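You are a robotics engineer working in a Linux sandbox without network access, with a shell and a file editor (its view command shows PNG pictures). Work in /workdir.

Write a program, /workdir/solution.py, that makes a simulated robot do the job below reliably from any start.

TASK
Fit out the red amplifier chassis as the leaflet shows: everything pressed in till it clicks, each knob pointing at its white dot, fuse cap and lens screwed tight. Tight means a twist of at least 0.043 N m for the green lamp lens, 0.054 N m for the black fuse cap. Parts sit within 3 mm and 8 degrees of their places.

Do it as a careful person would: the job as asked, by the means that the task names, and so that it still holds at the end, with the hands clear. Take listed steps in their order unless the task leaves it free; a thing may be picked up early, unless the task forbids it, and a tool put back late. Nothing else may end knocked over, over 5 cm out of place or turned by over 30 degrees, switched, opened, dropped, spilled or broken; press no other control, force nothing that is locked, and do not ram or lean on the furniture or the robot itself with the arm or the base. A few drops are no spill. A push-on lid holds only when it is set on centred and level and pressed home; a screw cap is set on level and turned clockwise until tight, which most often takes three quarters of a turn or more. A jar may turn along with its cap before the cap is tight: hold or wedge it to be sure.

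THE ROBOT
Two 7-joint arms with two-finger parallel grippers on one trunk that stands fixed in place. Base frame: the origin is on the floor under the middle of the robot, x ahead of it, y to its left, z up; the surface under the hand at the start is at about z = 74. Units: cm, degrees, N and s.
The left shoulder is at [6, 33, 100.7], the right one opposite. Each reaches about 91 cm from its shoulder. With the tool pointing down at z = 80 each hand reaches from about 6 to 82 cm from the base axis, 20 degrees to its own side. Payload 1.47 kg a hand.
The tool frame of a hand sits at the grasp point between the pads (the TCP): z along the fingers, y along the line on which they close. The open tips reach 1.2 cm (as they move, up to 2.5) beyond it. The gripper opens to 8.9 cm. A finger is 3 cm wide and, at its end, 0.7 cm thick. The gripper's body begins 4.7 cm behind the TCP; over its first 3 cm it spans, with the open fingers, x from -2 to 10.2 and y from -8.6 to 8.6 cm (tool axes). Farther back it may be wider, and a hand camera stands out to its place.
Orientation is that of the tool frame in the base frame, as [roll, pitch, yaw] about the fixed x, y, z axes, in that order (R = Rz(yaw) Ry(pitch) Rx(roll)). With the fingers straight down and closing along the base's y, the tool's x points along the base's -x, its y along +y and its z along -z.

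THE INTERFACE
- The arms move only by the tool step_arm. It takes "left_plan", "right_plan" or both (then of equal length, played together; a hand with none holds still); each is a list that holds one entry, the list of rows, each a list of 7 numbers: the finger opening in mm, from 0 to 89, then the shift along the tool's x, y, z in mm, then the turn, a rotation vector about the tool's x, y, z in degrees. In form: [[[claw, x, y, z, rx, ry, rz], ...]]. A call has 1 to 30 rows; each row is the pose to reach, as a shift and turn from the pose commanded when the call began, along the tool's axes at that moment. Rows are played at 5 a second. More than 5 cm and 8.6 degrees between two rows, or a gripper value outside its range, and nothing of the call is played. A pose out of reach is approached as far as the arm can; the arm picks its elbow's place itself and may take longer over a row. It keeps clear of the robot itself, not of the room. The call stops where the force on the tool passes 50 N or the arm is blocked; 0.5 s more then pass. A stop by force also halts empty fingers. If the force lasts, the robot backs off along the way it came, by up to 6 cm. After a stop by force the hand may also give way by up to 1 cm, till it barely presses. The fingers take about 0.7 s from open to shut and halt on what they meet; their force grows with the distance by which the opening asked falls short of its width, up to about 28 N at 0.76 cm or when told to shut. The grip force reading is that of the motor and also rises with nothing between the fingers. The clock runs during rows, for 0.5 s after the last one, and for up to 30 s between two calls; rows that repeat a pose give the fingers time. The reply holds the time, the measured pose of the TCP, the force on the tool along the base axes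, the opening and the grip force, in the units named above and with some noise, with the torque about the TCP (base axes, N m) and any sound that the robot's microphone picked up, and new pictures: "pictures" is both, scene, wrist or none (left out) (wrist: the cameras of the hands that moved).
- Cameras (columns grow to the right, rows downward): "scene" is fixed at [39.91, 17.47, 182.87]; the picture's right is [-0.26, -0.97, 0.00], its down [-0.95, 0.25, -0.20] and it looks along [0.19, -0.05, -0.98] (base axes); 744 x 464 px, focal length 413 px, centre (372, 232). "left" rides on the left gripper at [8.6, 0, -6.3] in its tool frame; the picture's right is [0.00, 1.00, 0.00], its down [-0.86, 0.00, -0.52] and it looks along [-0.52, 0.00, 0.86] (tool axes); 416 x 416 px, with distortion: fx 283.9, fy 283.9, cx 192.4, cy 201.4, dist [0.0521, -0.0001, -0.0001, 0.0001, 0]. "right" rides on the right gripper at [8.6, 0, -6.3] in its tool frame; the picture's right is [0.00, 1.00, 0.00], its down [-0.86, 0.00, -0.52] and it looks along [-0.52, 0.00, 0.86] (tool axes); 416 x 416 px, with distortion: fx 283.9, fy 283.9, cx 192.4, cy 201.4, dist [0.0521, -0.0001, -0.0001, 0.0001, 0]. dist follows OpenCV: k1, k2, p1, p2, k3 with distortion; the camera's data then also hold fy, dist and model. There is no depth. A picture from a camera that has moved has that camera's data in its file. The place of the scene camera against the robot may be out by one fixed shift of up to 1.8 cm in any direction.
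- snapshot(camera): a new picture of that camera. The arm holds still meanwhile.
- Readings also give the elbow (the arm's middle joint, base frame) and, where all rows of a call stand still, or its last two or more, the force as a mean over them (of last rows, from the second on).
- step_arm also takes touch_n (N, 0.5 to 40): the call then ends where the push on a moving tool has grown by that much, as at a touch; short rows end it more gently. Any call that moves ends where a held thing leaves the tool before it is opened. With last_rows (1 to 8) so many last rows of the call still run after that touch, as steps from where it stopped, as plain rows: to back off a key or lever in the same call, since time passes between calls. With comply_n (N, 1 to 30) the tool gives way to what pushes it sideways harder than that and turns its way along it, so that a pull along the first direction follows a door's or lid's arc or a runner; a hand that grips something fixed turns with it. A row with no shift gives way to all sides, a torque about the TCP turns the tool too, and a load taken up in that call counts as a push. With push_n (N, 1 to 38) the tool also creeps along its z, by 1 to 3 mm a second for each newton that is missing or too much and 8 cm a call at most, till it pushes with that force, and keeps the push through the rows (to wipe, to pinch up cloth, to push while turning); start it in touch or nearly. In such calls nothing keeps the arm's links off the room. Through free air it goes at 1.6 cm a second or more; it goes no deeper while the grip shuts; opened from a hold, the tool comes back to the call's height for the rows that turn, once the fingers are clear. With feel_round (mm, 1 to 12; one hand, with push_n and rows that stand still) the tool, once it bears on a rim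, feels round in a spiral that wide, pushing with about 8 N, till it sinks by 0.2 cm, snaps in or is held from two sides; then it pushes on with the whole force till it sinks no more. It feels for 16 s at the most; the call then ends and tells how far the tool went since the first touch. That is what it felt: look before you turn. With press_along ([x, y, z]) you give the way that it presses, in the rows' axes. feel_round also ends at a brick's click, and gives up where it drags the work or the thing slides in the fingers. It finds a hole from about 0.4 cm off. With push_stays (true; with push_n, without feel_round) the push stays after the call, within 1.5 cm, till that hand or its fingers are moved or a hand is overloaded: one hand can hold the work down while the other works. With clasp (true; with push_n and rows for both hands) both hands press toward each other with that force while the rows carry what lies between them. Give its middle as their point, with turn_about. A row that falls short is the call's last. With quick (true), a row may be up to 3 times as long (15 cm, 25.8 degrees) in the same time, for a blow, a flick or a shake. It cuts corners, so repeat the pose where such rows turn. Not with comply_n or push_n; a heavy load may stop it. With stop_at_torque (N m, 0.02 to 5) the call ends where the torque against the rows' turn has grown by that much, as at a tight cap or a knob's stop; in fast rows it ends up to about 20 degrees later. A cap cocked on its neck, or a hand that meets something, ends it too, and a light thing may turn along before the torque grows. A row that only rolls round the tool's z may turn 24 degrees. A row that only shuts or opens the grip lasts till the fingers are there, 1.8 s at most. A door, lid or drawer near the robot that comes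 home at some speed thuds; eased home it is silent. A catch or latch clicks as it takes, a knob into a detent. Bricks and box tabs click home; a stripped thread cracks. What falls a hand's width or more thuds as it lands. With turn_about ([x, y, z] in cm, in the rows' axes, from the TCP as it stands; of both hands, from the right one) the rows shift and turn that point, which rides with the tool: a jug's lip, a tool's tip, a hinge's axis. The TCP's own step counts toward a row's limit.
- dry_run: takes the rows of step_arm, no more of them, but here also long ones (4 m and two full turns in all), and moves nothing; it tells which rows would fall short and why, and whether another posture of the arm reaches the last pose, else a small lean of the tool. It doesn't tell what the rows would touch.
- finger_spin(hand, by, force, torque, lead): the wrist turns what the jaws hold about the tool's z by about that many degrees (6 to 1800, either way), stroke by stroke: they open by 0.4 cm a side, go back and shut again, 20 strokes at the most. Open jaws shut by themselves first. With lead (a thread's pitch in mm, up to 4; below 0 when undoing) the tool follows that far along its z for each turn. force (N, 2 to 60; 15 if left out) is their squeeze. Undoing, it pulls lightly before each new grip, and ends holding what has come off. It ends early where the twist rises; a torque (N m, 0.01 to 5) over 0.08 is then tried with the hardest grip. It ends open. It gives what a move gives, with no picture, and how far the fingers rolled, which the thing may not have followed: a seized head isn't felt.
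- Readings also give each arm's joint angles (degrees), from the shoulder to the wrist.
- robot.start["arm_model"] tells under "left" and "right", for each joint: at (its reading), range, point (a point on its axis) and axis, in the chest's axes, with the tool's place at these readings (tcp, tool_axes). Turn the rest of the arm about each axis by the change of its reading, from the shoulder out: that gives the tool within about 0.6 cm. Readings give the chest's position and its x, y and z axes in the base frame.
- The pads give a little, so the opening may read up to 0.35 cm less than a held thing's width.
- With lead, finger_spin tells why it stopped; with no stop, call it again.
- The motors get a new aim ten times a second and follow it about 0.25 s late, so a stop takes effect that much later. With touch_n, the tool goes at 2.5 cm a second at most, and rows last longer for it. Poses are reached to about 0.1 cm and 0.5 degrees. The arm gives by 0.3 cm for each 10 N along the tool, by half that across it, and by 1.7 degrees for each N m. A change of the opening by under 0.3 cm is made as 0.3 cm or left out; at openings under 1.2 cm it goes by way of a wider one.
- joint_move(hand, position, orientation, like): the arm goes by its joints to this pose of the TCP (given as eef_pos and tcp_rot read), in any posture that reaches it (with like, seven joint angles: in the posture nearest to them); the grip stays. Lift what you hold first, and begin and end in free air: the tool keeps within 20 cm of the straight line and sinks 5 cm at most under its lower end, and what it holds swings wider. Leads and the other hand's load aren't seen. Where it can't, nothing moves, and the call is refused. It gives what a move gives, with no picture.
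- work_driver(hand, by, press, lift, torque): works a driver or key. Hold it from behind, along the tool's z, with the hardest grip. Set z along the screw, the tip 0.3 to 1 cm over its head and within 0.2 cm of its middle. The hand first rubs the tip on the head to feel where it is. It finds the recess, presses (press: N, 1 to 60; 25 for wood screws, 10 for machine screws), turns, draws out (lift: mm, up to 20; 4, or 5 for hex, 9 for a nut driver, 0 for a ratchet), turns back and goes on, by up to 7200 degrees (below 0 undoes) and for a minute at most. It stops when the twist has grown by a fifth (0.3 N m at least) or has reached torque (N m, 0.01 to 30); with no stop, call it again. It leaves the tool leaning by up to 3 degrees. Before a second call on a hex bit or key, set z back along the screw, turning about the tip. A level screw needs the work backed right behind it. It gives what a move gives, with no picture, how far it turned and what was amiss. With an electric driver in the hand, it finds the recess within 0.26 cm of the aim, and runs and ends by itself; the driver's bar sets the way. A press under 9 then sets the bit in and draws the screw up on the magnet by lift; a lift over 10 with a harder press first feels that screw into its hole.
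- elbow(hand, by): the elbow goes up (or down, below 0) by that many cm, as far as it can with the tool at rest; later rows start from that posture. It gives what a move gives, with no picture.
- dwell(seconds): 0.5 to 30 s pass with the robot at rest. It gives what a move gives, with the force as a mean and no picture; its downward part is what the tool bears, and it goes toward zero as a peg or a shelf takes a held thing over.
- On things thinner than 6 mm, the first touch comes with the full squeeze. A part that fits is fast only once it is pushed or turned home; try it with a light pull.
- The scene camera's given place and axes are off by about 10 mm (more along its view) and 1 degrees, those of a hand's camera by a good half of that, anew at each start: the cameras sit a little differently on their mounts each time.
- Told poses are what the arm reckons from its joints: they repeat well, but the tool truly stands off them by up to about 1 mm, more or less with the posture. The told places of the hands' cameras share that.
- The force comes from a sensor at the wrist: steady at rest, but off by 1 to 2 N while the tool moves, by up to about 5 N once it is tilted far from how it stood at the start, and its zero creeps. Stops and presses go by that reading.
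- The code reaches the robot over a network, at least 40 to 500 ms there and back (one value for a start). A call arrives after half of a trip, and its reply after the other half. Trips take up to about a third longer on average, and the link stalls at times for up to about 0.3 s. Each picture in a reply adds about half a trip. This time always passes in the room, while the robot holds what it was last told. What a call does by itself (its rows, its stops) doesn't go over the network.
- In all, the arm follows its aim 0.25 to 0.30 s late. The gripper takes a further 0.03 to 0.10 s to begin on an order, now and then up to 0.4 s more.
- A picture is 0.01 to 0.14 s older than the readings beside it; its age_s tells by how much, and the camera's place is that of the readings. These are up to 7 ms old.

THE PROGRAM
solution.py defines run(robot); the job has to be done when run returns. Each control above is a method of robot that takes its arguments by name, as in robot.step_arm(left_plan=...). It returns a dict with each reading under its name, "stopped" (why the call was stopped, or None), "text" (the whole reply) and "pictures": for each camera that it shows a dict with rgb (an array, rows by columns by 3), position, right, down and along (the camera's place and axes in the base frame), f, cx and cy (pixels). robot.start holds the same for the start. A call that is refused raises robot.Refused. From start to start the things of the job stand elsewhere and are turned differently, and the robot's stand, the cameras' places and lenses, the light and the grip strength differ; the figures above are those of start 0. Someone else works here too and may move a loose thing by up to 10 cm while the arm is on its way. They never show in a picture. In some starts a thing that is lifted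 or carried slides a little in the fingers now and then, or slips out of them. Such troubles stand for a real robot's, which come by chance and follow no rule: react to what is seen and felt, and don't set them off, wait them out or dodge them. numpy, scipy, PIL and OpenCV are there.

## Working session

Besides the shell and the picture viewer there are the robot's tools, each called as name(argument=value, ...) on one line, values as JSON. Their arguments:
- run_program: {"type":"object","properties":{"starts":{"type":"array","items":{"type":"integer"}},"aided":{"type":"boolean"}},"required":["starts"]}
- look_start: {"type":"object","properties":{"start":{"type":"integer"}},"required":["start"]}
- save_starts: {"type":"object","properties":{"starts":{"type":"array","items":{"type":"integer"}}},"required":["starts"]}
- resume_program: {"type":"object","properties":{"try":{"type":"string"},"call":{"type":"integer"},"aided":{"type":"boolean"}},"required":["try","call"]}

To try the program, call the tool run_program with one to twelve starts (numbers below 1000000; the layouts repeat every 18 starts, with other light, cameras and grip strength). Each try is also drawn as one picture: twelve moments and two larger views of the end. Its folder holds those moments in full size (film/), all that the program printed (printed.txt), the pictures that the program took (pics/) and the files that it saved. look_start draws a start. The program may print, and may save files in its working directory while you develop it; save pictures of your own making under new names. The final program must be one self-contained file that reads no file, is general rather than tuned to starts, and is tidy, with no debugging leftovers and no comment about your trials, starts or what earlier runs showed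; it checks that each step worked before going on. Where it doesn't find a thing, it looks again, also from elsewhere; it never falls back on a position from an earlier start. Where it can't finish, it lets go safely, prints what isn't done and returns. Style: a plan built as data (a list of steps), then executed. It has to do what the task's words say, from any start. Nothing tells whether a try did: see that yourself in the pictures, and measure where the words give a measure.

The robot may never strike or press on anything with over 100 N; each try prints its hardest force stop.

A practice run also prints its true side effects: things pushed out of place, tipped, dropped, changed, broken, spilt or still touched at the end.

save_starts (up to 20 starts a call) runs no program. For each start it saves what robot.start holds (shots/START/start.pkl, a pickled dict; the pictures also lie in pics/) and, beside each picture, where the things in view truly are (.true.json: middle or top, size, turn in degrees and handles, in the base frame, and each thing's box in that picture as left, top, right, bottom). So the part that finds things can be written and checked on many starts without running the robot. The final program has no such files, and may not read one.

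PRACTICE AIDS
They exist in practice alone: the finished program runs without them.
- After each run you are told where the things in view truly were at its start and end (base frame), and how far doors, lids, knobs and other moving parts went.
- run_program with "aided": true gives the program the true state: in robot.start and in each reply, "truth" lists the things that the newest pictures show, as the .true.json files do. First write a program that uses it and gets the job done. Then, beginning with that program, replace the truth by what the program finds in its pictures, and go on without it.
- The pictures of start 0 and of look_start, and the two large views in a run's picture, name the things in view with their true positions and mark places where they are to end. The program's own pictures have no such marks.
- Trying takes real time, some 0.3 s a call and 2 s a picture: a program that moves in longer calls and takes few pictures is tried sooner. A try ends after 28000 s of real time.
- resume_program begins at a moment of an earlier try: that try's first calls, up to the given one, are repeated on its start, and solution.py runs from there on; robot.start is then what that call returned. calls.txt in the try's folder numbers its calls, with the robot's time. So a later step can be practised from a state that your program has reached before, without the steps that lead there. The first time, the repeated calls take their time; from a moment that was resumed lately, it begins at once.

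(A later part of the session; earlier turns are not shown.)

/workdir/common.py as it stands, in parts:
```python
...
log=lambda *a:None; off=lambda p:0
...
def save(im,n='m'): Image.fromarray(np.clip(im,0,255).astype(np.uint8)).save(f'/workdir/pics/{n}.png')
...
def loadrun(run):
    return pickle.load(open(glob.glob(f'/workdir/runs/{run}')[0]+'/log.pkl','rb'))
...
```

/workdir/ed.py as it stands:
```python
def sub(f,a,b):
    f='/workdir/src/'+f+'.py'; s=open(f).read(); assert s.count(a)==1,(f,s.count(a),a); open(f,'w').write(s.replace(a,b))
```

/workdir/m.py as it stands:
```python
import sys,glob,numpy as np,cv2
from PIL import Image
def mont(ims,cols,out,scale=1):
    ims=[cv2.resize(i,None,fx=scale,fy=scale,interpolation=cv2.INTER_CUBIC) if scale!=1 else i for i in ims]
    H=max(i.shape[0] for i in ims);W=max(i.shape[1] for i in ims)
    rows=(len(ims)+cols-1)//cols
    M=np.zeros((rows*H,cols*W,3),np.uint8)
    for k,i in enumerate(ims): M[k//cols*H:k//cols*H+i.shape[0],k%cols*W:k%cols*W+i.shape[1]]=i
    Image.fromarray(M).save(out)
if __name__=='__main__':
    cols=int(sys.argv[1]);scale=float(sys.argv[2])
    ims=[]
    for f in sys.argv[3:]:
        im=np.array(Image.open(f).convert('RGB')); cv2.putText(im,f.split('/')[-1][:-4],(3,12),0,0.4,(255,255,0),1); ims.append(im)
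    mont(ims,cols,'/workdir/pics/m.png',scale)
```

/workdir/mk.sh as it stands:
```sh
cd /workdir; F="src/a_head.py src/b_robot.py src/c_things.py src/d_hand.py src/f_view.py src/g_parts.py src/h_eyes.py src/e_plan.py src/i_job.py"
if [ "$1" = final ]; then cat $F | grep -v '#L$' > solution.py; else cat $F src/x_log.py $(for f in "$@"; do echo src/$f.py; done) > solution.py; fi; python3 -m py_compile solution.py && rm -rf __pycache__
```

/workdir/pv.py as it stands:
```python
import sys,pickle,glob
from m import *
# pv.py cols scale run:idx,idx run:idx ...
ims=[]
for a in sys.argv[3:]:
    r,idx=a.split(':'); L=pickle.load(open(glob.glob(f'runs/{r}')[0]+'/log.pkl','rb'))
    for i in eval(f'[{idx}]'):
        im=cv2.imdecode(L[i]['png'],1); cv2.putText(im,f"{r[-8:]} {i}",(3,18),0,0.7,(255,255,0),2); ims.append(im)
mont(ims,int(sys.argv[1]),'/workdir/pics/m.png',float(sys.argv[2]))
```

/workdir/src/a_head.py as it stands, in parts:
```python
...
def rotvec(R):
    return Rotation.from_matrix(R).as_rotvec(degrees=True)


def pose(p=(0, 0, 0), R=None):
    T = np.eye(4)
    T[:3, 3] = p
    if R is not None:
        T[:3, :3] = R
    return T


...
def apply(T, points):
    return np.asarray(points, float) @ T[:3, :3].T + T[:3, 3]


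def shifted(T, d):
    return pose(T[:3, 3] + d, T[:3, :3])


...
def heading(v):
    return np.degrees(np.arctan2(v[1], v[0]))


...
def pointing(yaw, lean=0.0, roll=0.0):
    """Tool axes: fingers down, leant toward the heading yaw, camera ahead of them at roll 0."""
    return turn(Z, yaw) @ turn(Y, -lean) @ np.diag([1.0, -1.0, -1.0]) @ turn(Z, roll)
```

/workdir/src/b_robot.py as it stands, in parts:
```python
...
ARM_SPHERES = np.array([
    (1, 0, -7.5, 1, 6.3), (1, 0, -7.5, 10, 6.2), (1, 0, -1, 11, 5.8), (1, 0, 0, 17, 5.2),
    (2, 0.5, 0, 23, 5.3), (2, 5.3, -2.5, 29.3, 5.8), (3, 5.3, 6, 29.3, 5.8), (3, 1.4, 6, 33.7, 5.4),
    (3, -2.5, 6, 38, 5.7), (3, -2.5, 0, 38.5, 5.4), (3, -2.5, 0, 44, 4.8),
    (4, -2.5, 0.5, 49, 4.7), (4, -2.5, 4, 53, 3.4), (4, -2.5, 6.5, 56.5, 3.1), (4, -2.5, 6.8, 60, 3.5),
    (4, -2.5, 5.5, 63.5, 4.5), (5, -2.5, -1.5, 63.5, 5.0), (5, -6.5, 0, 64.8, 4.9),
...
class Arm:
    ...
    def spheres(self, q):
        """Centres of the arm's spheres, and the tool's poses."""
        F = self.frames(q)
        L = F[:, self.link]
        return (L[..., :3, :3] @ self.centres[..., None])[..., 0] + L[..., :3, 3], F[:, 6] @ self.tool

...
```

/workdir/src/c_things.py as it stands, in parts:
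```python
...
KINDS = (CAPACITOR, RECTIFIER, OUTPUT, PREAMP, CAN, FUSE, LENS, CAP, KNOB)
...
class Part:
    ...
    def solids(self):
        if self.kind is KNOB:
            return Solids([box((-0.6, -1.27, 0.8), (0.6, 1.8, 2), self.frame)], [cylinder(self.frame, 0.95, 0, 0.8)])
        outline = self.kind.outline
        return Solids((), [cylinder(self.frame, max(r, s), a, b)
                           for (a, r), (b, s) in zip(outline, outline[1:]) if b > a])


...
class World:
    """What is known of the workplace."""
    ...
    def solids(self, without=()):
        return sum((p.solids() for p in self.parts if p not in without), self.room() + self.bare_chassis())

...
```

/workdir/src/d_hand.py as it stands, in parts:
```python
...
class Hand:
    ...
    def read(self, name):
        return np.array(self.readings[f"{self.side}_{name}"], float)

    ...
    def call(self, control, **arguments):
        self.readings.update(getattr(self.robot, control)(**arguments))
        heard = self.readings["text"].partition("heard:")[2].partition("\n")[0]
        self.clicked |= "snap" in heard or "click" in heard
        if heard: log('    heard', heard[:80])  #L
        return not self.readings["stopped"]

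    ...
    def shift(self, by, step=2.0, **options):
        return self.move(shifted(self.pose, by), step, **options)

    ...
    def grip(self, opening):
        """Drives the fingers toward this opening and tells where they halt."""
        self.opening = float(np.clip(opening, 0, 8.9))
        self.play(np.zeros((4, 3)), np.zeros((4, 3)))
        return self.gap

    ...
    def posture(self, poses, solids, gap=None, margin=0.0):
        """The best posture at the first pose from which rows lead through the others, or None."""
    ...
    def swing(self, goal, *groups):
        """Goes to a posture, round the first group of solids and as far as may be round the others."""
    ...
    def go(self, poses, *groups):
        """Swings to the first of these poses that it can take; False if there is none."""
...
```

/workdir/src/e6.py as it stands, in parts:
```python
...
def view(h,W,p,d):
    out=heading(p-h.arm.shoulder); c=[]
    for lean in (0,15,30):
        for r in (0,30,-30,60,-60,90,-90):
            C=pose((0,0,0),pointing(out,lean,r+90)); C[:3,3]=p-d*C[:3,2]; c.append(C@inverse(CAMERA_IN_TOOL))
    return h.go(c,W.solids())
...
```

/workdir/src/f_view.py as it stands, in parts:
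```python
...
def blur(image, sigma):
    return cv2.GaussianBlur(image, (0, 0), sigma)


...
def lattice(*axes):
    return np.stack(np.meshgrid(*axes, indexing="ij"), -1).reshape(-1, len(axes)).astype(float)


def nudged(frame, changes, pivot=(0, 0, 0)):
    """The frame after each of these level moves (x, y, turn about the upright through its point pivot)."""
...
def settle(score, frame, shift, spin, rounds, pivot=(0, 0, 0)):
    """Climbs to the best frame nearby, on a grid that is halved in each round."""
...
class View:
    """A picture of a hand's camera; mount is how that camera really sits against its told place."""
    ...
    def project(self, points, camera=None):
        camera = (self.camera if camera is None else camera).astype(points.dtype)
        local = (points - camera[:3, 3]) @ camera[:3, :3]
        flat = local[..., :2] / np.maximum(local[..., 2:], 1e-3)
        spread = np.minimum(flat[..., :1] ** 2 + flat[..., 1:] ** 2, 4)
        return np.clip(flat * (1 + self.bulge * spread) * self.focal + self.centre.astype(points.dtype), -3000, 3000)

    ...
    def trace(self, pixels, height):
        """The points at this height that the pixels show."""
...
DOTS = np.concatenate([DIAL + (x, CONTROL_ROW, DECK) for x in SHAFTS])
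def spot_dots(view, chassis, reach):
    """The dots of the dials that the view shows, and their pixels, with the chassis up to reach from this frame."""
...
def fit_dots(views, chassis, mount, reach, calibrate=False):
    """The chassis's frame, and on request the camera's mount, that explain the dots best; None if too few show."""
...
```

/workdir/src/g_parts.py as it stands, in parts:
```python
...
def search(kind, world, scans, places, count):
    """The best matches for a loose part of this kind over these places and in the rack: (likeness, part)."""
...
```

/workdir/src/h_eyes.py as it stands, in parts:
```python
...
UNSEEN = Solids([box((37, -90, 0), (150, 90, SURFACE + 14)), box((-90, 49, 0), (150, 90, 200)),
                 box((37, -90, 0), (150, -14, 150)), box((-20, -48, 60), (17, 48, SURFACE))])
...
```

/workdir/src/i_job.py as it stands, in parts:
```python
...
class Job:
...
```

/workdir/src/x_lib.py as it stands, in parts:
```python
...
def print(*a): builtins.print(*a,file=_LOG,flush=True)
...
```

View /workdir/pics/m.png

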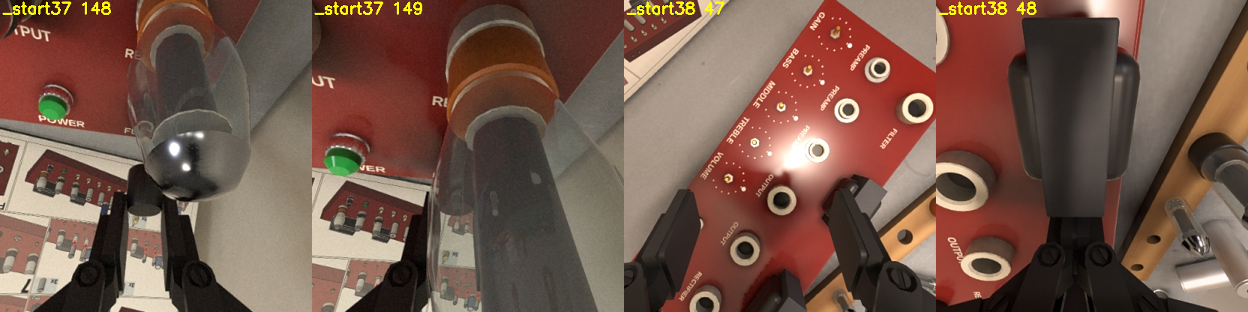

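```bash
cd /workdir; sed -n '38,50p' runs/028_start38/log.txt | cut -c1-150; sed -n '/^def find_pattern/,$p' src/f_view.py; python3 pv.py 6 0.5 028_start50:0,1,2,3,4,5,6,7,8,9,10,11
```

```text
  now [83.86 14.92] 97.8 wanted [78.42 21.17] 83.6
needs [-0.15 -0.15 -0.15 -0.15  1.6  -0.15 -0.15 -0.15 -0.15 -0.15  1.6   5.6   2.6  12.6   9.6   6.6   4.6   2.6 ]
  handle (13.7, 7.3) 10 [-6.  8.] t 425.2 [74.76, 27.5, 82.82] F [-0.5, 0.2, 1.0] T [0.01, 0.07, -0.1] gap 4.6 27.8 
  pulled 0.40 t 435.0 [74.06, 27.96, 82.94] F [10.8, -27.0, 0.0] T [-0.5, -0.18, 0.79] gap 4.64 28.8 
  pulled 0.28 t 438.4 [73.71, 29.26, 82.95] F [18.2, -25.3, 0.1] T [-0.48, -0.29, 0.69] gap 4.6 27.7 
  pulled 0.43 t 446.9 [72.97, 30.3, 82.97] F [21.9, -6.2, 6.7] T [-0.11, -0.6, 0.72] gap 4.6 27.6 
  pulled 0.28 t 452.8 [72.33, 30.4, 82.9] F [29.5, -16.9, 7.7] T [-0.42, -0.88, 0.57] gap 4.67 28.0 
  pulled 0.27 t 456.1 [71.51, 31.37, 82.64] F [27.6, -20.5, 5.6] T [-0.39, -0.67, 0.42] gap 4.67 27.8 
  pulled 0.38 t 464.4 [70.86, 32.31, 82.53] F [4.2, -19.4, -6.2] T [-0.32, -0.74, 0.28] gap 4.67 28.1 
  pulled 0.10 t 467.8 [70.48, 33.08, 82.73] F [14.9, -23.5, -6.5] T [-0.31, -0.07, 0.44] gap 4.64 28.4 
  pulled 0.23 t 470.8 [69.87, 34.03, 82.93] F [17.0, -20.3, -5.9] T [-0.23, -0.09, 0.2] gap 4.6 27.8 
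  pulled 0.28 t 473.8 [69.38, 34.55, 83.06] F [20.8, -21.8, -8.9] T [-0.33, -0.08, 0.28] gap 4.6 28.5 
  pulled 0.19 t 480.1 [68.55, 35.58, 82.83] F [-0.2, 2.5, 0.0] T [0.11, 0.01, 0.03] gap 0.0 22.7 
def find_pattern(view, image, pattern, height, yaws):
    """The frame on the bench where the pattern fits the image's largest patches best, and how well."""
    count, _, stats, centres = cv2.connectedComponentsWithStats((blur(image, 2) > 0.3).astype(np.uint8))
    middle = np.r_[pattern[:, :2].mean(0), 0]
    best, soft = (None, 0.0), blur(image, 2.5)
    for n in 1 + np.argsort(-stats[1:count, cv2.CC_STAT_AREA])[:2]:
        at = view.trace([centres[n]], height + pattern[0, 2])[0]
        steps = np.arange(-12, 12.1, 1.5)
        frames = nudged(pose((*(at - middle)[:2], height)), lattice(steps, steps, yaws), middle)
        scores = view.read(soft, frames, pattern) @ pattern[:, 3]
        for k in np.argsort(-scores)[:6]:
            found = settle(lambda f: view.read(image, f, pattern) @ pattern[:, 3], frames[k], 0.6, 1.5, 4, middle)
            best = max(best, found, key=lambda b: b[1])
    return best


DIAL = np.r_[[1.95 * level(90 + a) for a in np.linspace(-135, 135, 11) if a], [2.36 * Y]]
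DOTS = np.concatenate([DIAL + (x, CONTROL_ROW, DECK) for x in SHAFTS])


def spot_dots(view, chassis, reach):
    """The dots of the dials that the view shows, and their pixels, with the chassis up to reach from this frame."""
    steps, soft = np.arange(-reach, reach + 0.01, 0.15), blur(view.specks, 1.3)
    frames = nudged(chassis, lattice(steps, steps, np.linspace(-1, 1, 5) * reach), DOTS.mean(0))
    frames = np.concatenate([pose(lift * reach * Z) @ frames for lift in (-0.35, 0, 0.35)])
    best = frames[np.argmax(view.read(soft, frames, DOTS).sum(1))]
    expected = []
    for dial in np.split(DOTS, len(SHAFTS)):
        frame = settle(lambda f: view.read(view.specks, f, dial).sum(1), best, 0.1, 0, 3)[0]
        expected.append(view.project(apply(frame, dial)))
    expected = pixels = np.concatenate(expected)
    window = lattice(np.arange(-2, 2.1, 0.5), np.arange(-2, 2.1, 0.5))
    for _ in range(3):
        weights = sample(view.specks, pixels[:, None] + window) ** 2 + 1e-9
        pixels = pixels + weights @ window / weights.sum(1, keepdims=True)
    seen = (sample(view.specks, pixels) > 0.25) & (np.linalg.norm(pixels - expected, axis=1) < 1.5)
    seen &= np.repeat(seen.reshape(len(SHAFTS), -1).sum(1) >= 6, len(DIAL))
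    return DOTS[seen], pixels[seen]


def fit_dots(views, chassis, mount, reach, calibrate=False):
    """The chassis's frame, and on request the camera's mount, that explain the dots best; None if too few show."""
    sights = [(view, *spot_dots(view, chassis, reach)) for view in views]
    sights = [sight for sight in sights if len(sight[1]) >= 16]
    if len(sights) < (5 if calibrate else 1):
        return None
    free = 1.0 if calibrate else 1e-4
    spread = np.r_[50, 50, 50, 0.1 * free, np.full(6, free), np.full(3 * len(sights), 0.03)]

    def unpack(v):
        return shifted(nudged(chassis, v[:3])[0], v[3] * Z), mount @ pose(v[4:7], turn(v[7:10], 1))

    def misses(v):
        frame, seat = unpack(v)
        out = [(view.project(apply(frame, dots), shifted(view.told @ seat, slack)) - pixels).ravel()
               for (view, dots, pixels), slack in zip(sights, v[10:].reshape(-1, 3))]
        return np.concatenate(out)

    def costs(v):
        miss = misses(v * spread)
        return np.r_[np.sign(miss) * np.sqrt(np.log1p(miss ** 2)), v]

    v = least_squares(costs, np.zeros(len(spread))).x * spread
    return unpack(v) if np.median(np.abs(misses(v))) < 0.3 + reach / 2 else None
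```

View /workdir/pics/m.png

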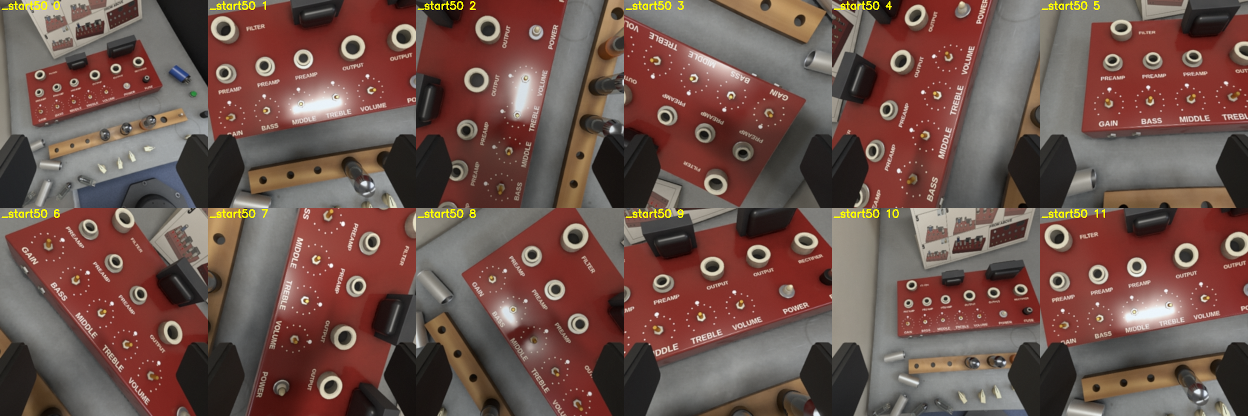

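```bash
cd /workdir; cat > w4.py <<'E'
from common import *
L=loadrun('028_start50'); V=[View(dict(e['pic'],rgb=cv2.imdecode(e['png'],1)),np.eye(4)) for e in L[1:10]]
C=L[1]['world'][1]; print(C[:3,3],heading(C[:3,0]),[ (x['centre'],x['yaw']) for x in L[0]['truth'] if 'chassis' in x['name']]); print(L[11]['world'][1][:3,3],L[1]['world'][0][:3,3],L[11]['world'][0][:3,3])
for v in V:
    d,p=spot_dots(v,C,2.6); print(len(d), np.median(p-v.project(apply(C,d)),0) if len(d) else '', np.median(v.trace(p,79.8)-apply(C,d),0) if len(d) else '')
f=fit_dots(V,C,np.eye(4),2.6,True); print(f and (f[0][:3,3],f[1][:3,3],rotvec(f[1][:3,:3])))
if f:
  for v in V: v.camera=v.told@f[1]
  print([len(spot_dots(v,f[0],0.5)[0]) for v in V], fit_dots(V,f[0],f[1],0.5,True) is not None)
E
python3 w4.py; cp runs/028_start50/film/11_103s.png pics/m.png; python3 -c "
from PIL import Image; im=Image.open('/workdir/pics/m.png'); print(im.size); im.thumbnail((700,700)); im.save('/workdir/pics/m.png')"
```

```text
[72.58 15.9  74.  ] -88.87500000000003 [([71.9, 16.7, 79.5], -89.0)]
[72.6  15.88 74.  ] [52.55 -9.73 74.  ] [52.42 -3.55 74.  ]
16 [-12.12   5.  ] [-0.25  1.13  0.  ]
6 [11.63 10.79] [-1.18  0.62  0.  ]
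0  
0  
0  
0  
0  
0  
0  
None
(640, 400)
```

View /workdir/pics/m.png

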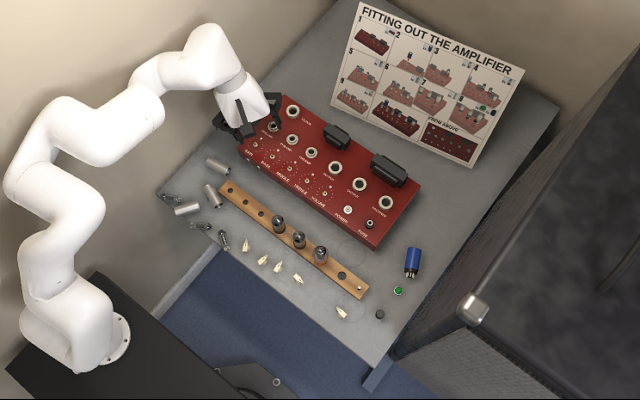

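```bash
cd /workdir; cat > w5.py <<'E'
from common import *
for run in sorted(glob.glob('runs/028*'))+sorted(glob.glob('runs/026*')):
    L=loadrun(run[5:]); out=[]
    for e in L[1:10:2]:
        v=View(dict(e['pic'],rgb=cv2.imdecode(e['png'],1)),np.eye(4)); C=e['world'][1]
        steps,soft=np.arange(-2.6,2.61,0.15),blur(v.specks,1.3)
        frames=nudged(C,lattice(steps,steps,np.linspace(-1,1,5)*2.6),DOTS.mean(0)); frames=np.concatenate([pose(l*2.6*Z)@frames for l in (-0.35,0,0.35)])
        best=frames[np.argmax(v.read(soft,frames,DOTS).sum(1))]; vals=[]
        for dial in np.split(DOTS,5):
            f=settle(lambda f:v.read(v.specks,f,dial).sum(1),best,0.1,0,3)[0]; vals+=list(v.read(v.specks,f[None],dial)[0])
        out.append(f'{np.quantile(vals,0.75):.2f}/{np.quantile(v.specks[v.red>0.5],0.9):.2f}')
    print(run[5:],*out)
L=loadrun('028_start50'); save(cv2.resize(cv2.imdecode(L[5]['png'],1)[150:280,:],None,fx=2.5,fy=2.5))
E
python3 w5.py
```

```text
028_start36 0.98/0.02 1.00/0.02 1.00/0.02 1.00/0.02 1.00/0.02
028_start37 0.99/0.04 1.00/0.04 1.00/0.04 1.00/0.06 1.00/0.05
028_start38 1.00/0.01 1.00/0.01 1.00/0.01 1.00/0.01 1.00/0.01
028_start40 0.99/0.03 1.00/0.03 1.00/0.03 1.00/0.03 1.00/0.03
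028_start43 1.00/0.03 1.00/0.03 1.00/0.04 1.00/0.04 1.00/0.04
028_start48 0.99/0.04 1.00/0.03 1.00/0.03 1.00/0.04 1.00/0.04
028_start50 0.72/0.02 0.69/0.02 0.50/0.01 0.76/0.02 0.04/0.02
028_start52 1.00/0.02 1.00/0.03 1.00/0.03 1.00/0.03 1.00/0.03
026_start11 0.99/0.03 1.00/0.03 1.00/0.02 1.00/0.04 1.00/0.03
026_start12 0.99/0.02 1.00/0.02 1.00/0.02 1.00/0.03 1.00/0.03
026_start13 0.98/0.03 1.00/0.03 0.99/0.02 1.00/0.03 0.99/0.03
026_start14 0.99/0.04 1.00/0.03 1.00/0.03 1.00/0.04 1.00/0.04
026_start15 0.97/0.03 1.00/0.03 1.00/0.02 1.00/0.03 1.00/0.03
026_start16 1.00/0.02 1.00/0.02 1.00/0.02 1.00/0.03 1.00/0.03
026_start17 0.99/0.02 1.00/0.02 0.99/0.01 1.00/0.02 0.98/0.02
026_start2 1.00/0.02 1.00/0.02 1.00/0.02 1.00/0.02 1.00/0.02
```

```bash
cd /workdir; python3 - <<'E'
exec(open('/workdir/common.py').read())
ims=[]
for run in ('028_start50','026_start14'):
    e=loadrun(run)[5]; im=cv2.imdecode(e['png'],1); v=View(dict(e['pic'],rgb=im),np.eye(4))
    ims.append(np.hstack([cv2.resize(im[170:260,20:220],None,fx=3,fy=3,interpolation=cv2.INTER_NEAREST),cv2.resize(np.dstack([v.specks[170:260,20:220]*255]*3),None,fx=3,fy=3,interpolation=cv2.INTER_NEAREST)]))
    print({k:e['pic'][k] for k in e['pic'] if k in('f','fy','cx','cy','dist','age_s')})
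save(np.vstack(ims))
E
```

```text
{'f': 283.9, 'cx': 192.4, 'cy': 201.4, 'fy': 283.9, 'dist': array([ 0.05, -0.  , -0.  ,  0.  ,  0.  ]), 'age_s': 0.046}
{'f': 283.9, 'cx': 192.4, 'cy': 201.4, 'fy': 283.9, 'dist': array([ 0.05, -0.  , -0.  ,  0.  ,  0.  ]), 'age_s': 0.022}
```

View /workdir/pics/m.png

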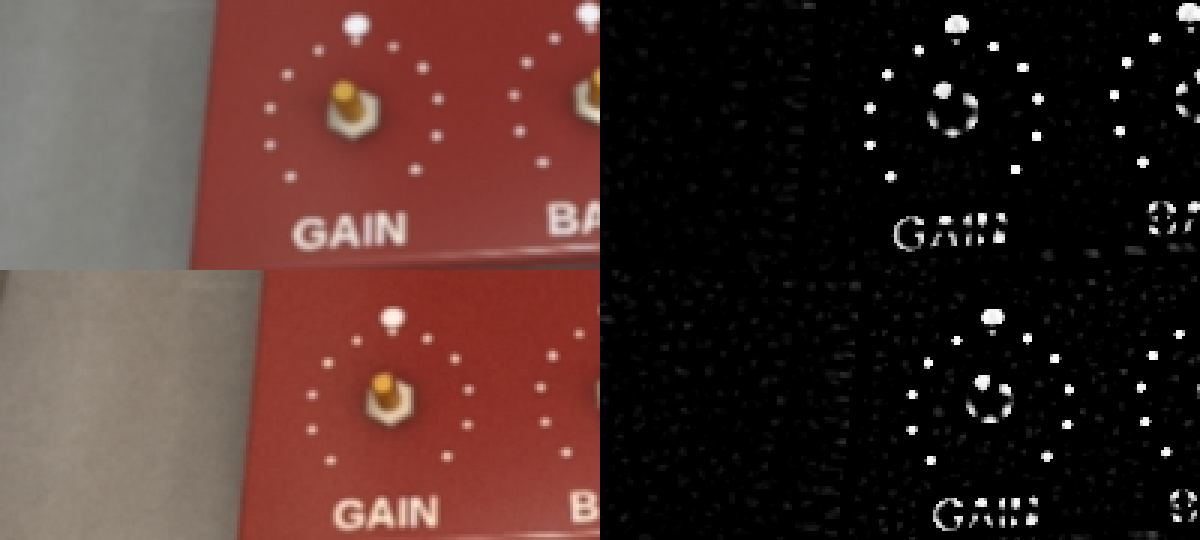

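```bash
cd /workdir; python3 - <<'E'
from ed import sub
sub('f_view','''    frames = np.concatenate([pose(lift * reach * Z) @ frames for lift in (-0.35, 0, 0.35)])
    best = frames[np.argmax(view.read(soft, frames, DOTS).sum(1))]
''','''    deeper = np.linspace(-1.2, 1.2, 9) * reach if reach > 2 else (-0.35 * reach, 0, 0.35 * reach)
    frames = np.concatenate([pose(depth * view.camera[:3, 2]) @ frames for depth in deeper])
    best = frames[np.argmax(view.read(soft, frames, DOTS).sum(1))]
''')
E
time python3 w4.py; grep -h "^mount" runs/02[5-8]*/log.txt | cut -c1-110
```

```text
[72.58 15.9  74.  ] -88.87500000000003 [([71.9, 16.7, 79.5], -89.0)]
[72.6  15.88 74.  ] [52.55 -9.73 74.  ] [52.42 -3.55 74.  ]
50 [-4.42  3.38] [-0.24  0.45  0.  ]
40 [11.41 13.69] [-1.19  0.88  0.  ]
44 [ 18.66 -10.2 ] [-1.37  0.98  0.  ]
44 [10.85  9.81] [-1.1   0.44  0.  ]
44 [3.36 0.52] [-0.04 -0.25  0.  ]
55 [-3.12 -9.86] [0.26 0.78 0.  ]
41 [  4.56 -23.62] [-0.15  1.8   0.  ]
54 [-0.27 -4.72] [0.17 0.32 0.  ]
33 [-6.94  5.22] [-0.29  0.57  0.  ]
(array([71.94, 16.76, 74.09]), array([-0.55,  0.48,  2.17]), array([0.06, 0.  , 0.26]))
[50, 40, 44, 44, 44, 55, 41, 54, 33] True
mount [-0.01  0.06 -0.29] [-0.62  0.37 -0.25] chassis [82.03 17.46 74.13] -90.05 err [-0.07  0.06] -0.0
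mount [0.15 0.17 0.57] [0.62 0.5  0.2 ] chassis [77.59 13.4  74.04] -90.06 err [-0.21 -0.1 ] -0.1
mount [0.83 0.13 0.34] [0.39 0.23 0.09] chassis [80.06 15.68 74.08] 84.44 err [-0.04 -0.02] 0.4
mount [0.21 0.84 0.04] [ 0.78 -0.02 -0.08] chassis [74.02  7.86 74.05] -100.58 err [-0.08 -0.04] 0.4
mount [0.08 0.35 0.86] [-0.07  0.22 -0.01] chassis [74.47  5.39 74.1 ] -104.87 err [-0.13  0.09] 0.1
mount [-0.12  0.55  0.19] [-0.07  0.13  0.16] chassis [73.98 23.62 74.09] -91.67 err [-0.02 -0.08] 0.3
mount [-0.29 -0.06  0.57] [-0.53  0.26 -0.34] chassis [71.99 16.63 74.24] -88.9 err [ 0.09 -0.07] 0.1
mount [-0.01  0.61 -1.17] [ 0.25  0.51 -0.63] chassis [74.74 20.89 74.08] -90.98 err [-0.16 -0.01] 0.0
mount [-0.07  0.09  0.09] [0.22 0.06 0.04] chassis [82.7  21.75 74.05] 92.41 err [ 0.1  -0.05] 0.4
mount [0.48 0.34 1.04] [-0.56  0.12 -0.05] chassis [76.02 11.27 74.16] -96.3 err [-0.08 -0.13] -0.3
mount [-0.48  0.15  0.09] [ 0.21 -0.32  0.26] chassis [84.88 14.8  74.04] 99.75 err [0.28 0.1 ] -0.3
mount [-0.15 -0.6   0.17] [-0.38 -0.16 -0.22] chassis [75.06 15.68 74.05] -95.07 err [-0.14 -0.12] -0.1
mount [ 0.12 -0.49 -0.88] [ 0.77 -0.55 -0.15] chassis [72.08 22.03 74.1 ] 88.44 err [0.08 0.13] 0.4
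mount [ 0.23 -0.02 -1.12] [-0.29  0.01  0.08] chassis [84.73 14.7  74.06] 99.59 err [ 0.13 -0.  ] -0.4
mount [-0.37 -0.11  0.86] [-0.52  0.05 -0.16] chassis [77.79 13.48 74.03] -90.03 err [-0.01 -0.02] -0.0
mount [ 0.02  0.87 -0.73] [-0.17  0.65  0.35] chassis [80.12 15.63 74.03] 84.33 err [ 0.02 -0.07] 0.3
mount [-0.34 -0.3  -0.51] [ 0.04 -0.48 -0.13] chassis [74.5   5.31 74.09] -104.96 err [-0.1   0.01] 0.0
mount [-0.14  0.39  0.6 ] [ 0.04 -0.42 -0.55] chassis [82.84 21.61 74.18] 92.25 err [ 0.24 -0.19] 0.2
real	0m3.562s
user	0m3.507s
sys	0m0.625s
```

```bash
cd /workdir; sed -n '30,36p' runs/028_start38/log.txt | cut -c1-150; python3 - <<'E'
exec(open('/workdir/common.py').read())
L=loadrun('028_start36'); e=L[58]; r=lambda a:np.round(a,4).tolist()
open('/workdir/src/e11.py','w').write(f'''

def run(robot):
    job = Job(robot); hand = job.hand
    job.spare.go([pose((22, -30, 108), pointing(20))], UNSEEN)
    W = World(np.array({r(e['world'][0])}), np.array({r(e['world'][1])}))
    W.parts = [Part(KINDS[k], np.array(f)) for k, f in {[(k,r(f)) for k,f,_ in e['world'][2]]}]
    hand.grip(2)
    def show(tag):
        c = hand.arm.spheres(hand.joints)[0][0]; g = W.bench[1, 3] + 57 - c[:, 1] - ARM_SPHERES[:, 4]
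        log(tag, hand.joints, 'wall', g.min().round(1), g.argmin(), hand.read('elbow'), hand.readings['stopped'] or '')
    for T in (shifted(np.array({r(e['pose'])}), 0 * Z), pose((70, 20, 92), pointing(0, 40, 180)), pose((50, 40, 90), pointing(60, 45))):
        T = pose(T[:3, 3], Rotation.from_matrix(T[:3, :3]).as_matrix())
        q = hand.posture([shifted(T, h * Z) for h in (0, -2, -3.6)], W.solids(), 3)
        log('planned', q); hand.swing(q, W.solids()); show('there')
        for n in range(16):
            hand.shift(0.2 * Z * (-1) ** n, 0.15)
            if n % 4 == 3: show(n)
        hand.call('dwell', seconds=5); show('dwell')
''')
E
sh mk.sh e11
```

```text
  pulled 0.39 t 359.6 [76.82, 11.7, 84.13] F [14.7, -23.6, 4.0] T [-0.31, 0.41, 0.49] gap 4.86 26.1 
  pulled 0.50 t 369.0 [76.48, 13.06, 84.2] F [29.7, -16.4, 15.8] T [-0.33, -0.63, 0.24] gap 4.86 26.8 
  pulled 0.76 t 370.7 [76.28, 13.24, 84.18] F [39.3, -18.7, 14.6] T [-0.25, -0.5, 0.24] gap 4.86 27.1 
  pulled 1.68 t 370.7 [76.28, 13.24, 84.18] F [39.3, -18.7, 14.6] T [-0.25, -0.5, 0.24] gap 4.86 27.1 
  chassis (array([ 0.65, -1.73]), np.float64(0.95)) err [-0.49  1.67] -1.2
  chassis (array([ 0.65, -1.74]), np.float64(0.95)) err [-0.49  1.67] -1.2
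  chassis (array([ 0.65, -1.75]), np.float64(0.95)) err [-0.49  1.67] -1.2
```

run_program(starts=[36], aided=true)

```text
start 36: the program ran to its end; ended at 85 s after 64 calls; force stops 0; side effects: none; picture: runs/029_start36/film.png
truly, at the start (base frame, cm): red amplifier chassis middle [75.2, 15.8, 79.5], turned -95.0 degrees; white cartridge fuse middle [52.5, -8.0, 75.6], turned -90.0 degrees; small preamp valve middle [63.6, 14.8, 75.0], turned -90.0 degrees; silver shielding can middle [50.0, 42.4, 75.3], turned 128.0 degrees; small preamp valve middle [44.4, 27.0, 75.0], turned -178.0 degrees; silver shielding can middle [42.4, 21.0, 75.3], turned -83.0 degrees; small preamp valve middle [45.4, 44.9, 75.0], turned -167.0 degrees; silver shielding can middle [57.3, 39.9, 75.3], turned 111.0 degrees; black-based output valve middle [52.5, 17.0, 78.8], turned -90.0 degrees; black-based output valve middle [46.9, -8.9, 75.5], turned 138.0 degrees; tan-based rectifier valve middle [60.1, -15.1, 75.8], turned -113.0 degrees; blue filter capacitor middle [52.5, -2.8, 78.1], turned -90.0 degrees; cream pointer knob middle [46.8, 22.5, 75.0], turned -161.0 degrees; cream pointer knob middle [45.8, 14.8, 75.0], turned -97.0 degrees; cream pointer knob middle [45.0, 10.2, 75.0], turned -77.0 degrees; cream pointer knob middle [45.1, 5.4, 75.0], turned -72.0 degrees
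truly, at the end (base frame, cm): red amplifier chassis middle [75.2, 15.8, 79.5], turned -95.0 degrees; small preamp valve middle [63.6, 14.8, 75.0], turned -90.0 degrees; silver shielding can middle [50.0, 42.4, 75.3], turned 128.0 degrees; small preamp valve middle [44.4, 27.0, 75.0], turned -178.0 degrees; silver shielding can middle [42.4, 21.0, 75.3], turned -83.0 degrees; small preamp valve middle [45.4, 44.9, 75.0], turned -167.0 degrees; silver shielding can middle [57.3, 39.9, 75.3], turned 111.0 degrees; black-based output valve middle [52.5, 17.0, 78.8], turned -90.0 degrees; black-based output valve middle [46.9, -8.9, 75.5], turned 138.0 degrees; tan-based rectifier valve middle [60.1, -15.1, 75.8], turned -113.0 degrees; blue filter capacitor middle [52.5, -2.8, 78.1], turned -90.0 degrees; cream pointer knob middle [46.8, 22.5, 75.0], turned -161.0 degrees; cream pointer knob middle [45.8, 14.8, 75.0], turned -97.0 degrees; cream pointer knob middle [45.0, 10.2, 75.0], turned -77.0 degrees; cream pointer knob middle [45.1, 5.4, 75.0], turned -72.0 degrees; cream pointer knob middle [44.2, 0.1, 75.0], turned -30.0 degrees
```

```bash
cd /workdir; cat runs/029_start36/log.txt | sed 's/  */ /g'
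```

```text
planned [ -6.73 35.39 10.93 114.21 16.74 -22.31 161.19]
there [ -8.5 35.7 13.5 113.8 19.4 -22.6 157.8] wall 2.3 6 [ 27.2 34.9 121.48] 
3 [ -8.5 35.8 13.6 113.9 19.5 -22.8 157.7] wall 2.3 6 [ 27.2 34.91 121.49] 
7 [ -8.5 35.9 13.6 113.8 19.6 -22.8 157.6] wall 2.3 6 [ 27.28 34.9 121.48] 
11 [ -8.5 35.9 13.7 113.8 19.8 -22.8 157.4] wall 2.3 6 [ 27.32 34.91 121.39] 
15 [ -8.6 35.8 13.8 113.8 19.9 -22.8 157.3] wall 2.3 6 [ 27.21 34.89 121.5 ] 
dwell [ -8.6 35.8 13.8 113.9 19.9 -22.8 157.3] wall 2.3 6 [ 27.21 34.89 121.5 ] 
planned [-17.36 48.71 61.33 86.31 96.35 -50.62 70.14]
there [-16.3 47.5 59.3 86.6 97.4 -49.4 70.6] wall 4.0 6 [ 29.7 35.29 118.5 ] 
3 [-16.3 47.5 59.2 86.4 97.5 -49.4 70.5] wall 4.0 6 [ 29.68 35.21 118.51] 
7 [-16.2 47.5 59.1 86.4 97.6 -49.3 70.5] wall 4.0 6 [ 29.68 35.21 118.5 ] 
11 [-16.2 47.4 59.1 86.4 97.7 -49.3 70.5] wall 4.0 6 [ 29.7 35.2 118.5] 
15 [-16.2 47.4 59. 86.4 97.7 -49.3 70.5] wall 4.0 6 [ 29.7 35.19 118.6 ] 
dwell [-16.2 47.4 59. 86.4 97.7 -49.3 70.5] wall 4.0 6 [ 29.7 35.19 118.6 ] 
planned [ -3.4 20.16 25.69 125.64 108.06 -56.85 -45.78]
there [ -3.8 20.2 26.2 125.8 107.8 -57.1 -45.7] wall 5.9 6 [ 20.6 31.7 126.61] 
3 [ -3.8 20.4 26.2 125.7 107.8 -57.1 -45.5] wall 5.9 6 [ 20.72 31.69 126.5 ] 
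7 [ -3.8 20.4 26.1 125.7 107.8 -57.1 -45.5] wall 5.9 6 [ 20.72 31.7 126.52] 
11 [ -3.7 20.5 26.1 125.6 107.8 -57.2 -45.6] wall 6.0 6 [ 20.8 31.6 126.5] 
15 [ -3.7 20.4 26.1 125.6 107.8 -57.2 -45.5] wall 6.0 6 [ 20.8 31.6 126.5] 
dwell [ -3.7 20.4 26.1 125.6 107.8 -57.2 -45.5] wall 6.0 6 [ 20.8 31.6 126.5] 
```

```bash
cd /workdir; for s in 43 52 38; do grep -E "handle|pulled|now" runs/028_start$s/log.txt | head -9 | sed 's/ t [0-9.]* / /; s/gap.*//' | cut -c1-120; done
```

```text
  handle (-2.3, 7.3) 6 [-5.62  1.25] [72.66, 14.03, 82.83] F [-0.6, 0.6, 0.7] T [-0.14, -0.61, 0.03] 
  pulled 0.10 [71.8, 14.34, 82.86] F [27.2, -7.4, -0.9] T [0.14, -0.07, -0.35] 
  pulled 0.12 [70.82, 14.6, 82.92] F [28.5, -6.4, -1.4] T [-0.2, -0.19, -0.98] 
  pulled 0.14 [69.87, 14.9, 82.95] F [30.2, -6.4, -4.3] T [-0.25, -0.22, -0.74] 
  pulled 0.17 [68.89, 15.15, 82.97] F [31.0, -8.8, -0.3] T [-0.24, -0.43, -0.93] 
  pulled 0.19 [67.97, 15.46, 82.98] F [31.6, -9.4, 0.5] T [-0.31, -0.29, -0.82] 
  pulled 0.19 [66.99, 15.77, 83.0] F [31.6, -10.9, 0.7] T [-0.38, -0.65, -0.57] 
  now [74.57 16.77] 79.9 wanted [74.5  16.89] 80.0
  handle (-2.3, 7.3) 8 [-7.15  1.99] [75.42, 19.02, 83.56] F [1.3, -1.2, 0.3] T [-0.11, 0.25, 0.03] 
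  pulled 0.17 [74.56, 19.29, 83.67] F [23.8, -10.5, 0.0] T [-0.01, -0.16, 0.03] 
  pulled 0.26 [73.63, 19.59, 83.73] F [28.0, -11.9, -2.3] T [-0.12, 0.65, -0.62] 
  pulled 0.30 [72.67, 19.97, 83.8] F [29.1, -20.9, 8.6] T [-0.03, -0.07, -1.2] 
  pulled 0.65 [72.27, 20.31, 83.8] F [37.7, -22.8, 0.7] T [0.1, 0.2, -1.32] 
  pulled 1.62 [72.27, 20.31, 83.8] F [37.7, -22.8, 0.7] T [0.1, 0.2, -1.32] 
  now [79.84 22.05] 88.0 wanted [75.69 23.6 ] 84.6
  handle (-2.3, 7.3) 4 [-3.94 -0.09] [72.41, 20.0, 83.01] F [-2.2, 2.0, 1.9] T [0.05, 0.37, 0.0] 
  pulled 0.15 [71.52, 20.13, 83.03] F [28.8, -0.9, -3.3] T [-0.19, -0.03, -0.27] 
  handle (-2.3, 7.3) 11 [-6.32  6.47] [77.55, 11.16, 83.87] F [-4.3, 1.0, 2.7] T [0.13, 0.71, -0.05] 
  pulled 0.39 [76.82, 11.7, 84.13] F [14.7, -23.6, 4.0] T [-0.31, 0.41, 0.49] 
  pulled 0.50 [76.48, 13.06, 84.2] F [29.7, -16.4, 15.8] T [-0.33, -0.63, 0.24] 
  pulled 0.76 [76.28, 13.24, 84.18] F [39.3, -18.7, 14.6] T [-0.25, -0.5, 0.24] 
  pulled 1.68 [76.28, 13.24, 84.18] F [39.3, -18.7, 14.6] T [-0.25, -0.5, 0.24] 
  now [83.86 14.92] 97.8 wanted [78.42 21.17] 83.6
  handle (13.7, 7.3) 10 [-6.  8.] [74.76, 27.5, 82.82] F [-0.5, 0.2, 1.0] T [0.01, 0.07, -0.1] 
  pulled 0.40 [74.06, 27.96, 82.94] F [10.8, -27.0, 0.0] T [-0.5, -0.18, 0.79] 
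  pulled 0.28 [73.71, 29.26, 82.95] F [18.2, -25.3, 0.1] T [-0.48, -0.29, 0.69] 
```

```bash
cd /workdir; for s in 028_start48 028_start36 028_start52 026_start17; do python3 - $s <<'E'
import re,sys,collections
d='/workdir/runs/'+sys.argv[1]; t=0; out=[]
for l in open(d+'/log.txt'):
    m=re.search(r' t ([\d.]+) ',l); t=float(m.group(1)) if m else t
    m=re.search(r'RESULT.*real (\d+)s',l)
    if m: out.append(f'{t:.0f}/{m.group(1)}')
print(sys.argv[1],*out)
c=collections.Counter(); T=collections.Counter(); p=0
for l in open(d+'/calls.txt'):
    a=l.split(); c[a[3]]+=1; T[a[3]]+=float(a[1])-p; p=float(a[1])
print({k:(c[k],round(T[k])) for k in c})
E
done; ls -la --time-style=full-iso runs/028*/log.txt | cut -c30-100
```

```text
028_start48 252/250 339/330 413/415 486/508 555/591 624/670 745/788 833/857 910/926 1035/1056 1106/1121 1448/1617 2722/2986 2806/3038 2883/3089 2952/3135 3036/3191 3104/3241
{'step_arm': (907, 1486), 'joint_move': (313, 679), 'dwell': (769, 932), 'snapshot': (167, 24)}
028_start36 222/214 286/280 354/353 423/444 711/748 817/842 926/955 1003/1041 1072/1122 1140/1201 1194/1249 1491/1696 3562/4389 3639/4441 3710/4493 3775/4548 3836/4601 3909/4661
{'step_arm': (1342, 1858), 'joint_move': (315, 637), 'dwell': (1293, 1419), 'snapshot': (173, 9)}
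028_start52 579/565 654/637 730/711 804/777 875/838 950/905 1071/1030 1153/1136 1262/1286 1662/1751 1738/1805 2166/2304 2718/2834 2805/2881 2879/2939 2965/2999 3046/3060 3147/3122
{'step_arm': (1069, 1849), 'joint_move': (389, 841), 'dwell': (320, 437), 'snapshot': (190, 36)}
026_start17 295/247 383/323 472/395 562/456 643/512 732/576 876/682 1282/1000 1382/1082 1542/1194 1609/1235 1992/1657 2507/2302 2598/2376 2691/2454 2775/2519 2852/2583 2940/2658
{'step_arm': (791, 1659), 'joint_move': (301, 753), 'dwell': (299, 477), 'snapshot': (175, 72)}
2 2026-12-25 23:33:04.732173683 +0000 runs/028_start36/log.txt
4 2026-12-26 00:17:12.528285362 +0000 runs/028_start37/log.txt
2 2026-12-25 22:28:45.364010901 +0000 runs/028_start38/log.txt
6 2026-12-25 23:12:25.060121395 +0000 runs/028_start40/log.txt
7 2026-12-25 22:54:36.960215034 +0000 runs/028_start43/log.txt
5 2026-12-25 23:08:51.740112398 +0000 runs/028_start48/log.txt
8 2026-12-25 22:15:59.350343861 +0000 runs/028_start50/log.txt
7 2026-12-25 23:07:20.692585868 +0000 runs/028_start52/log.txt
```

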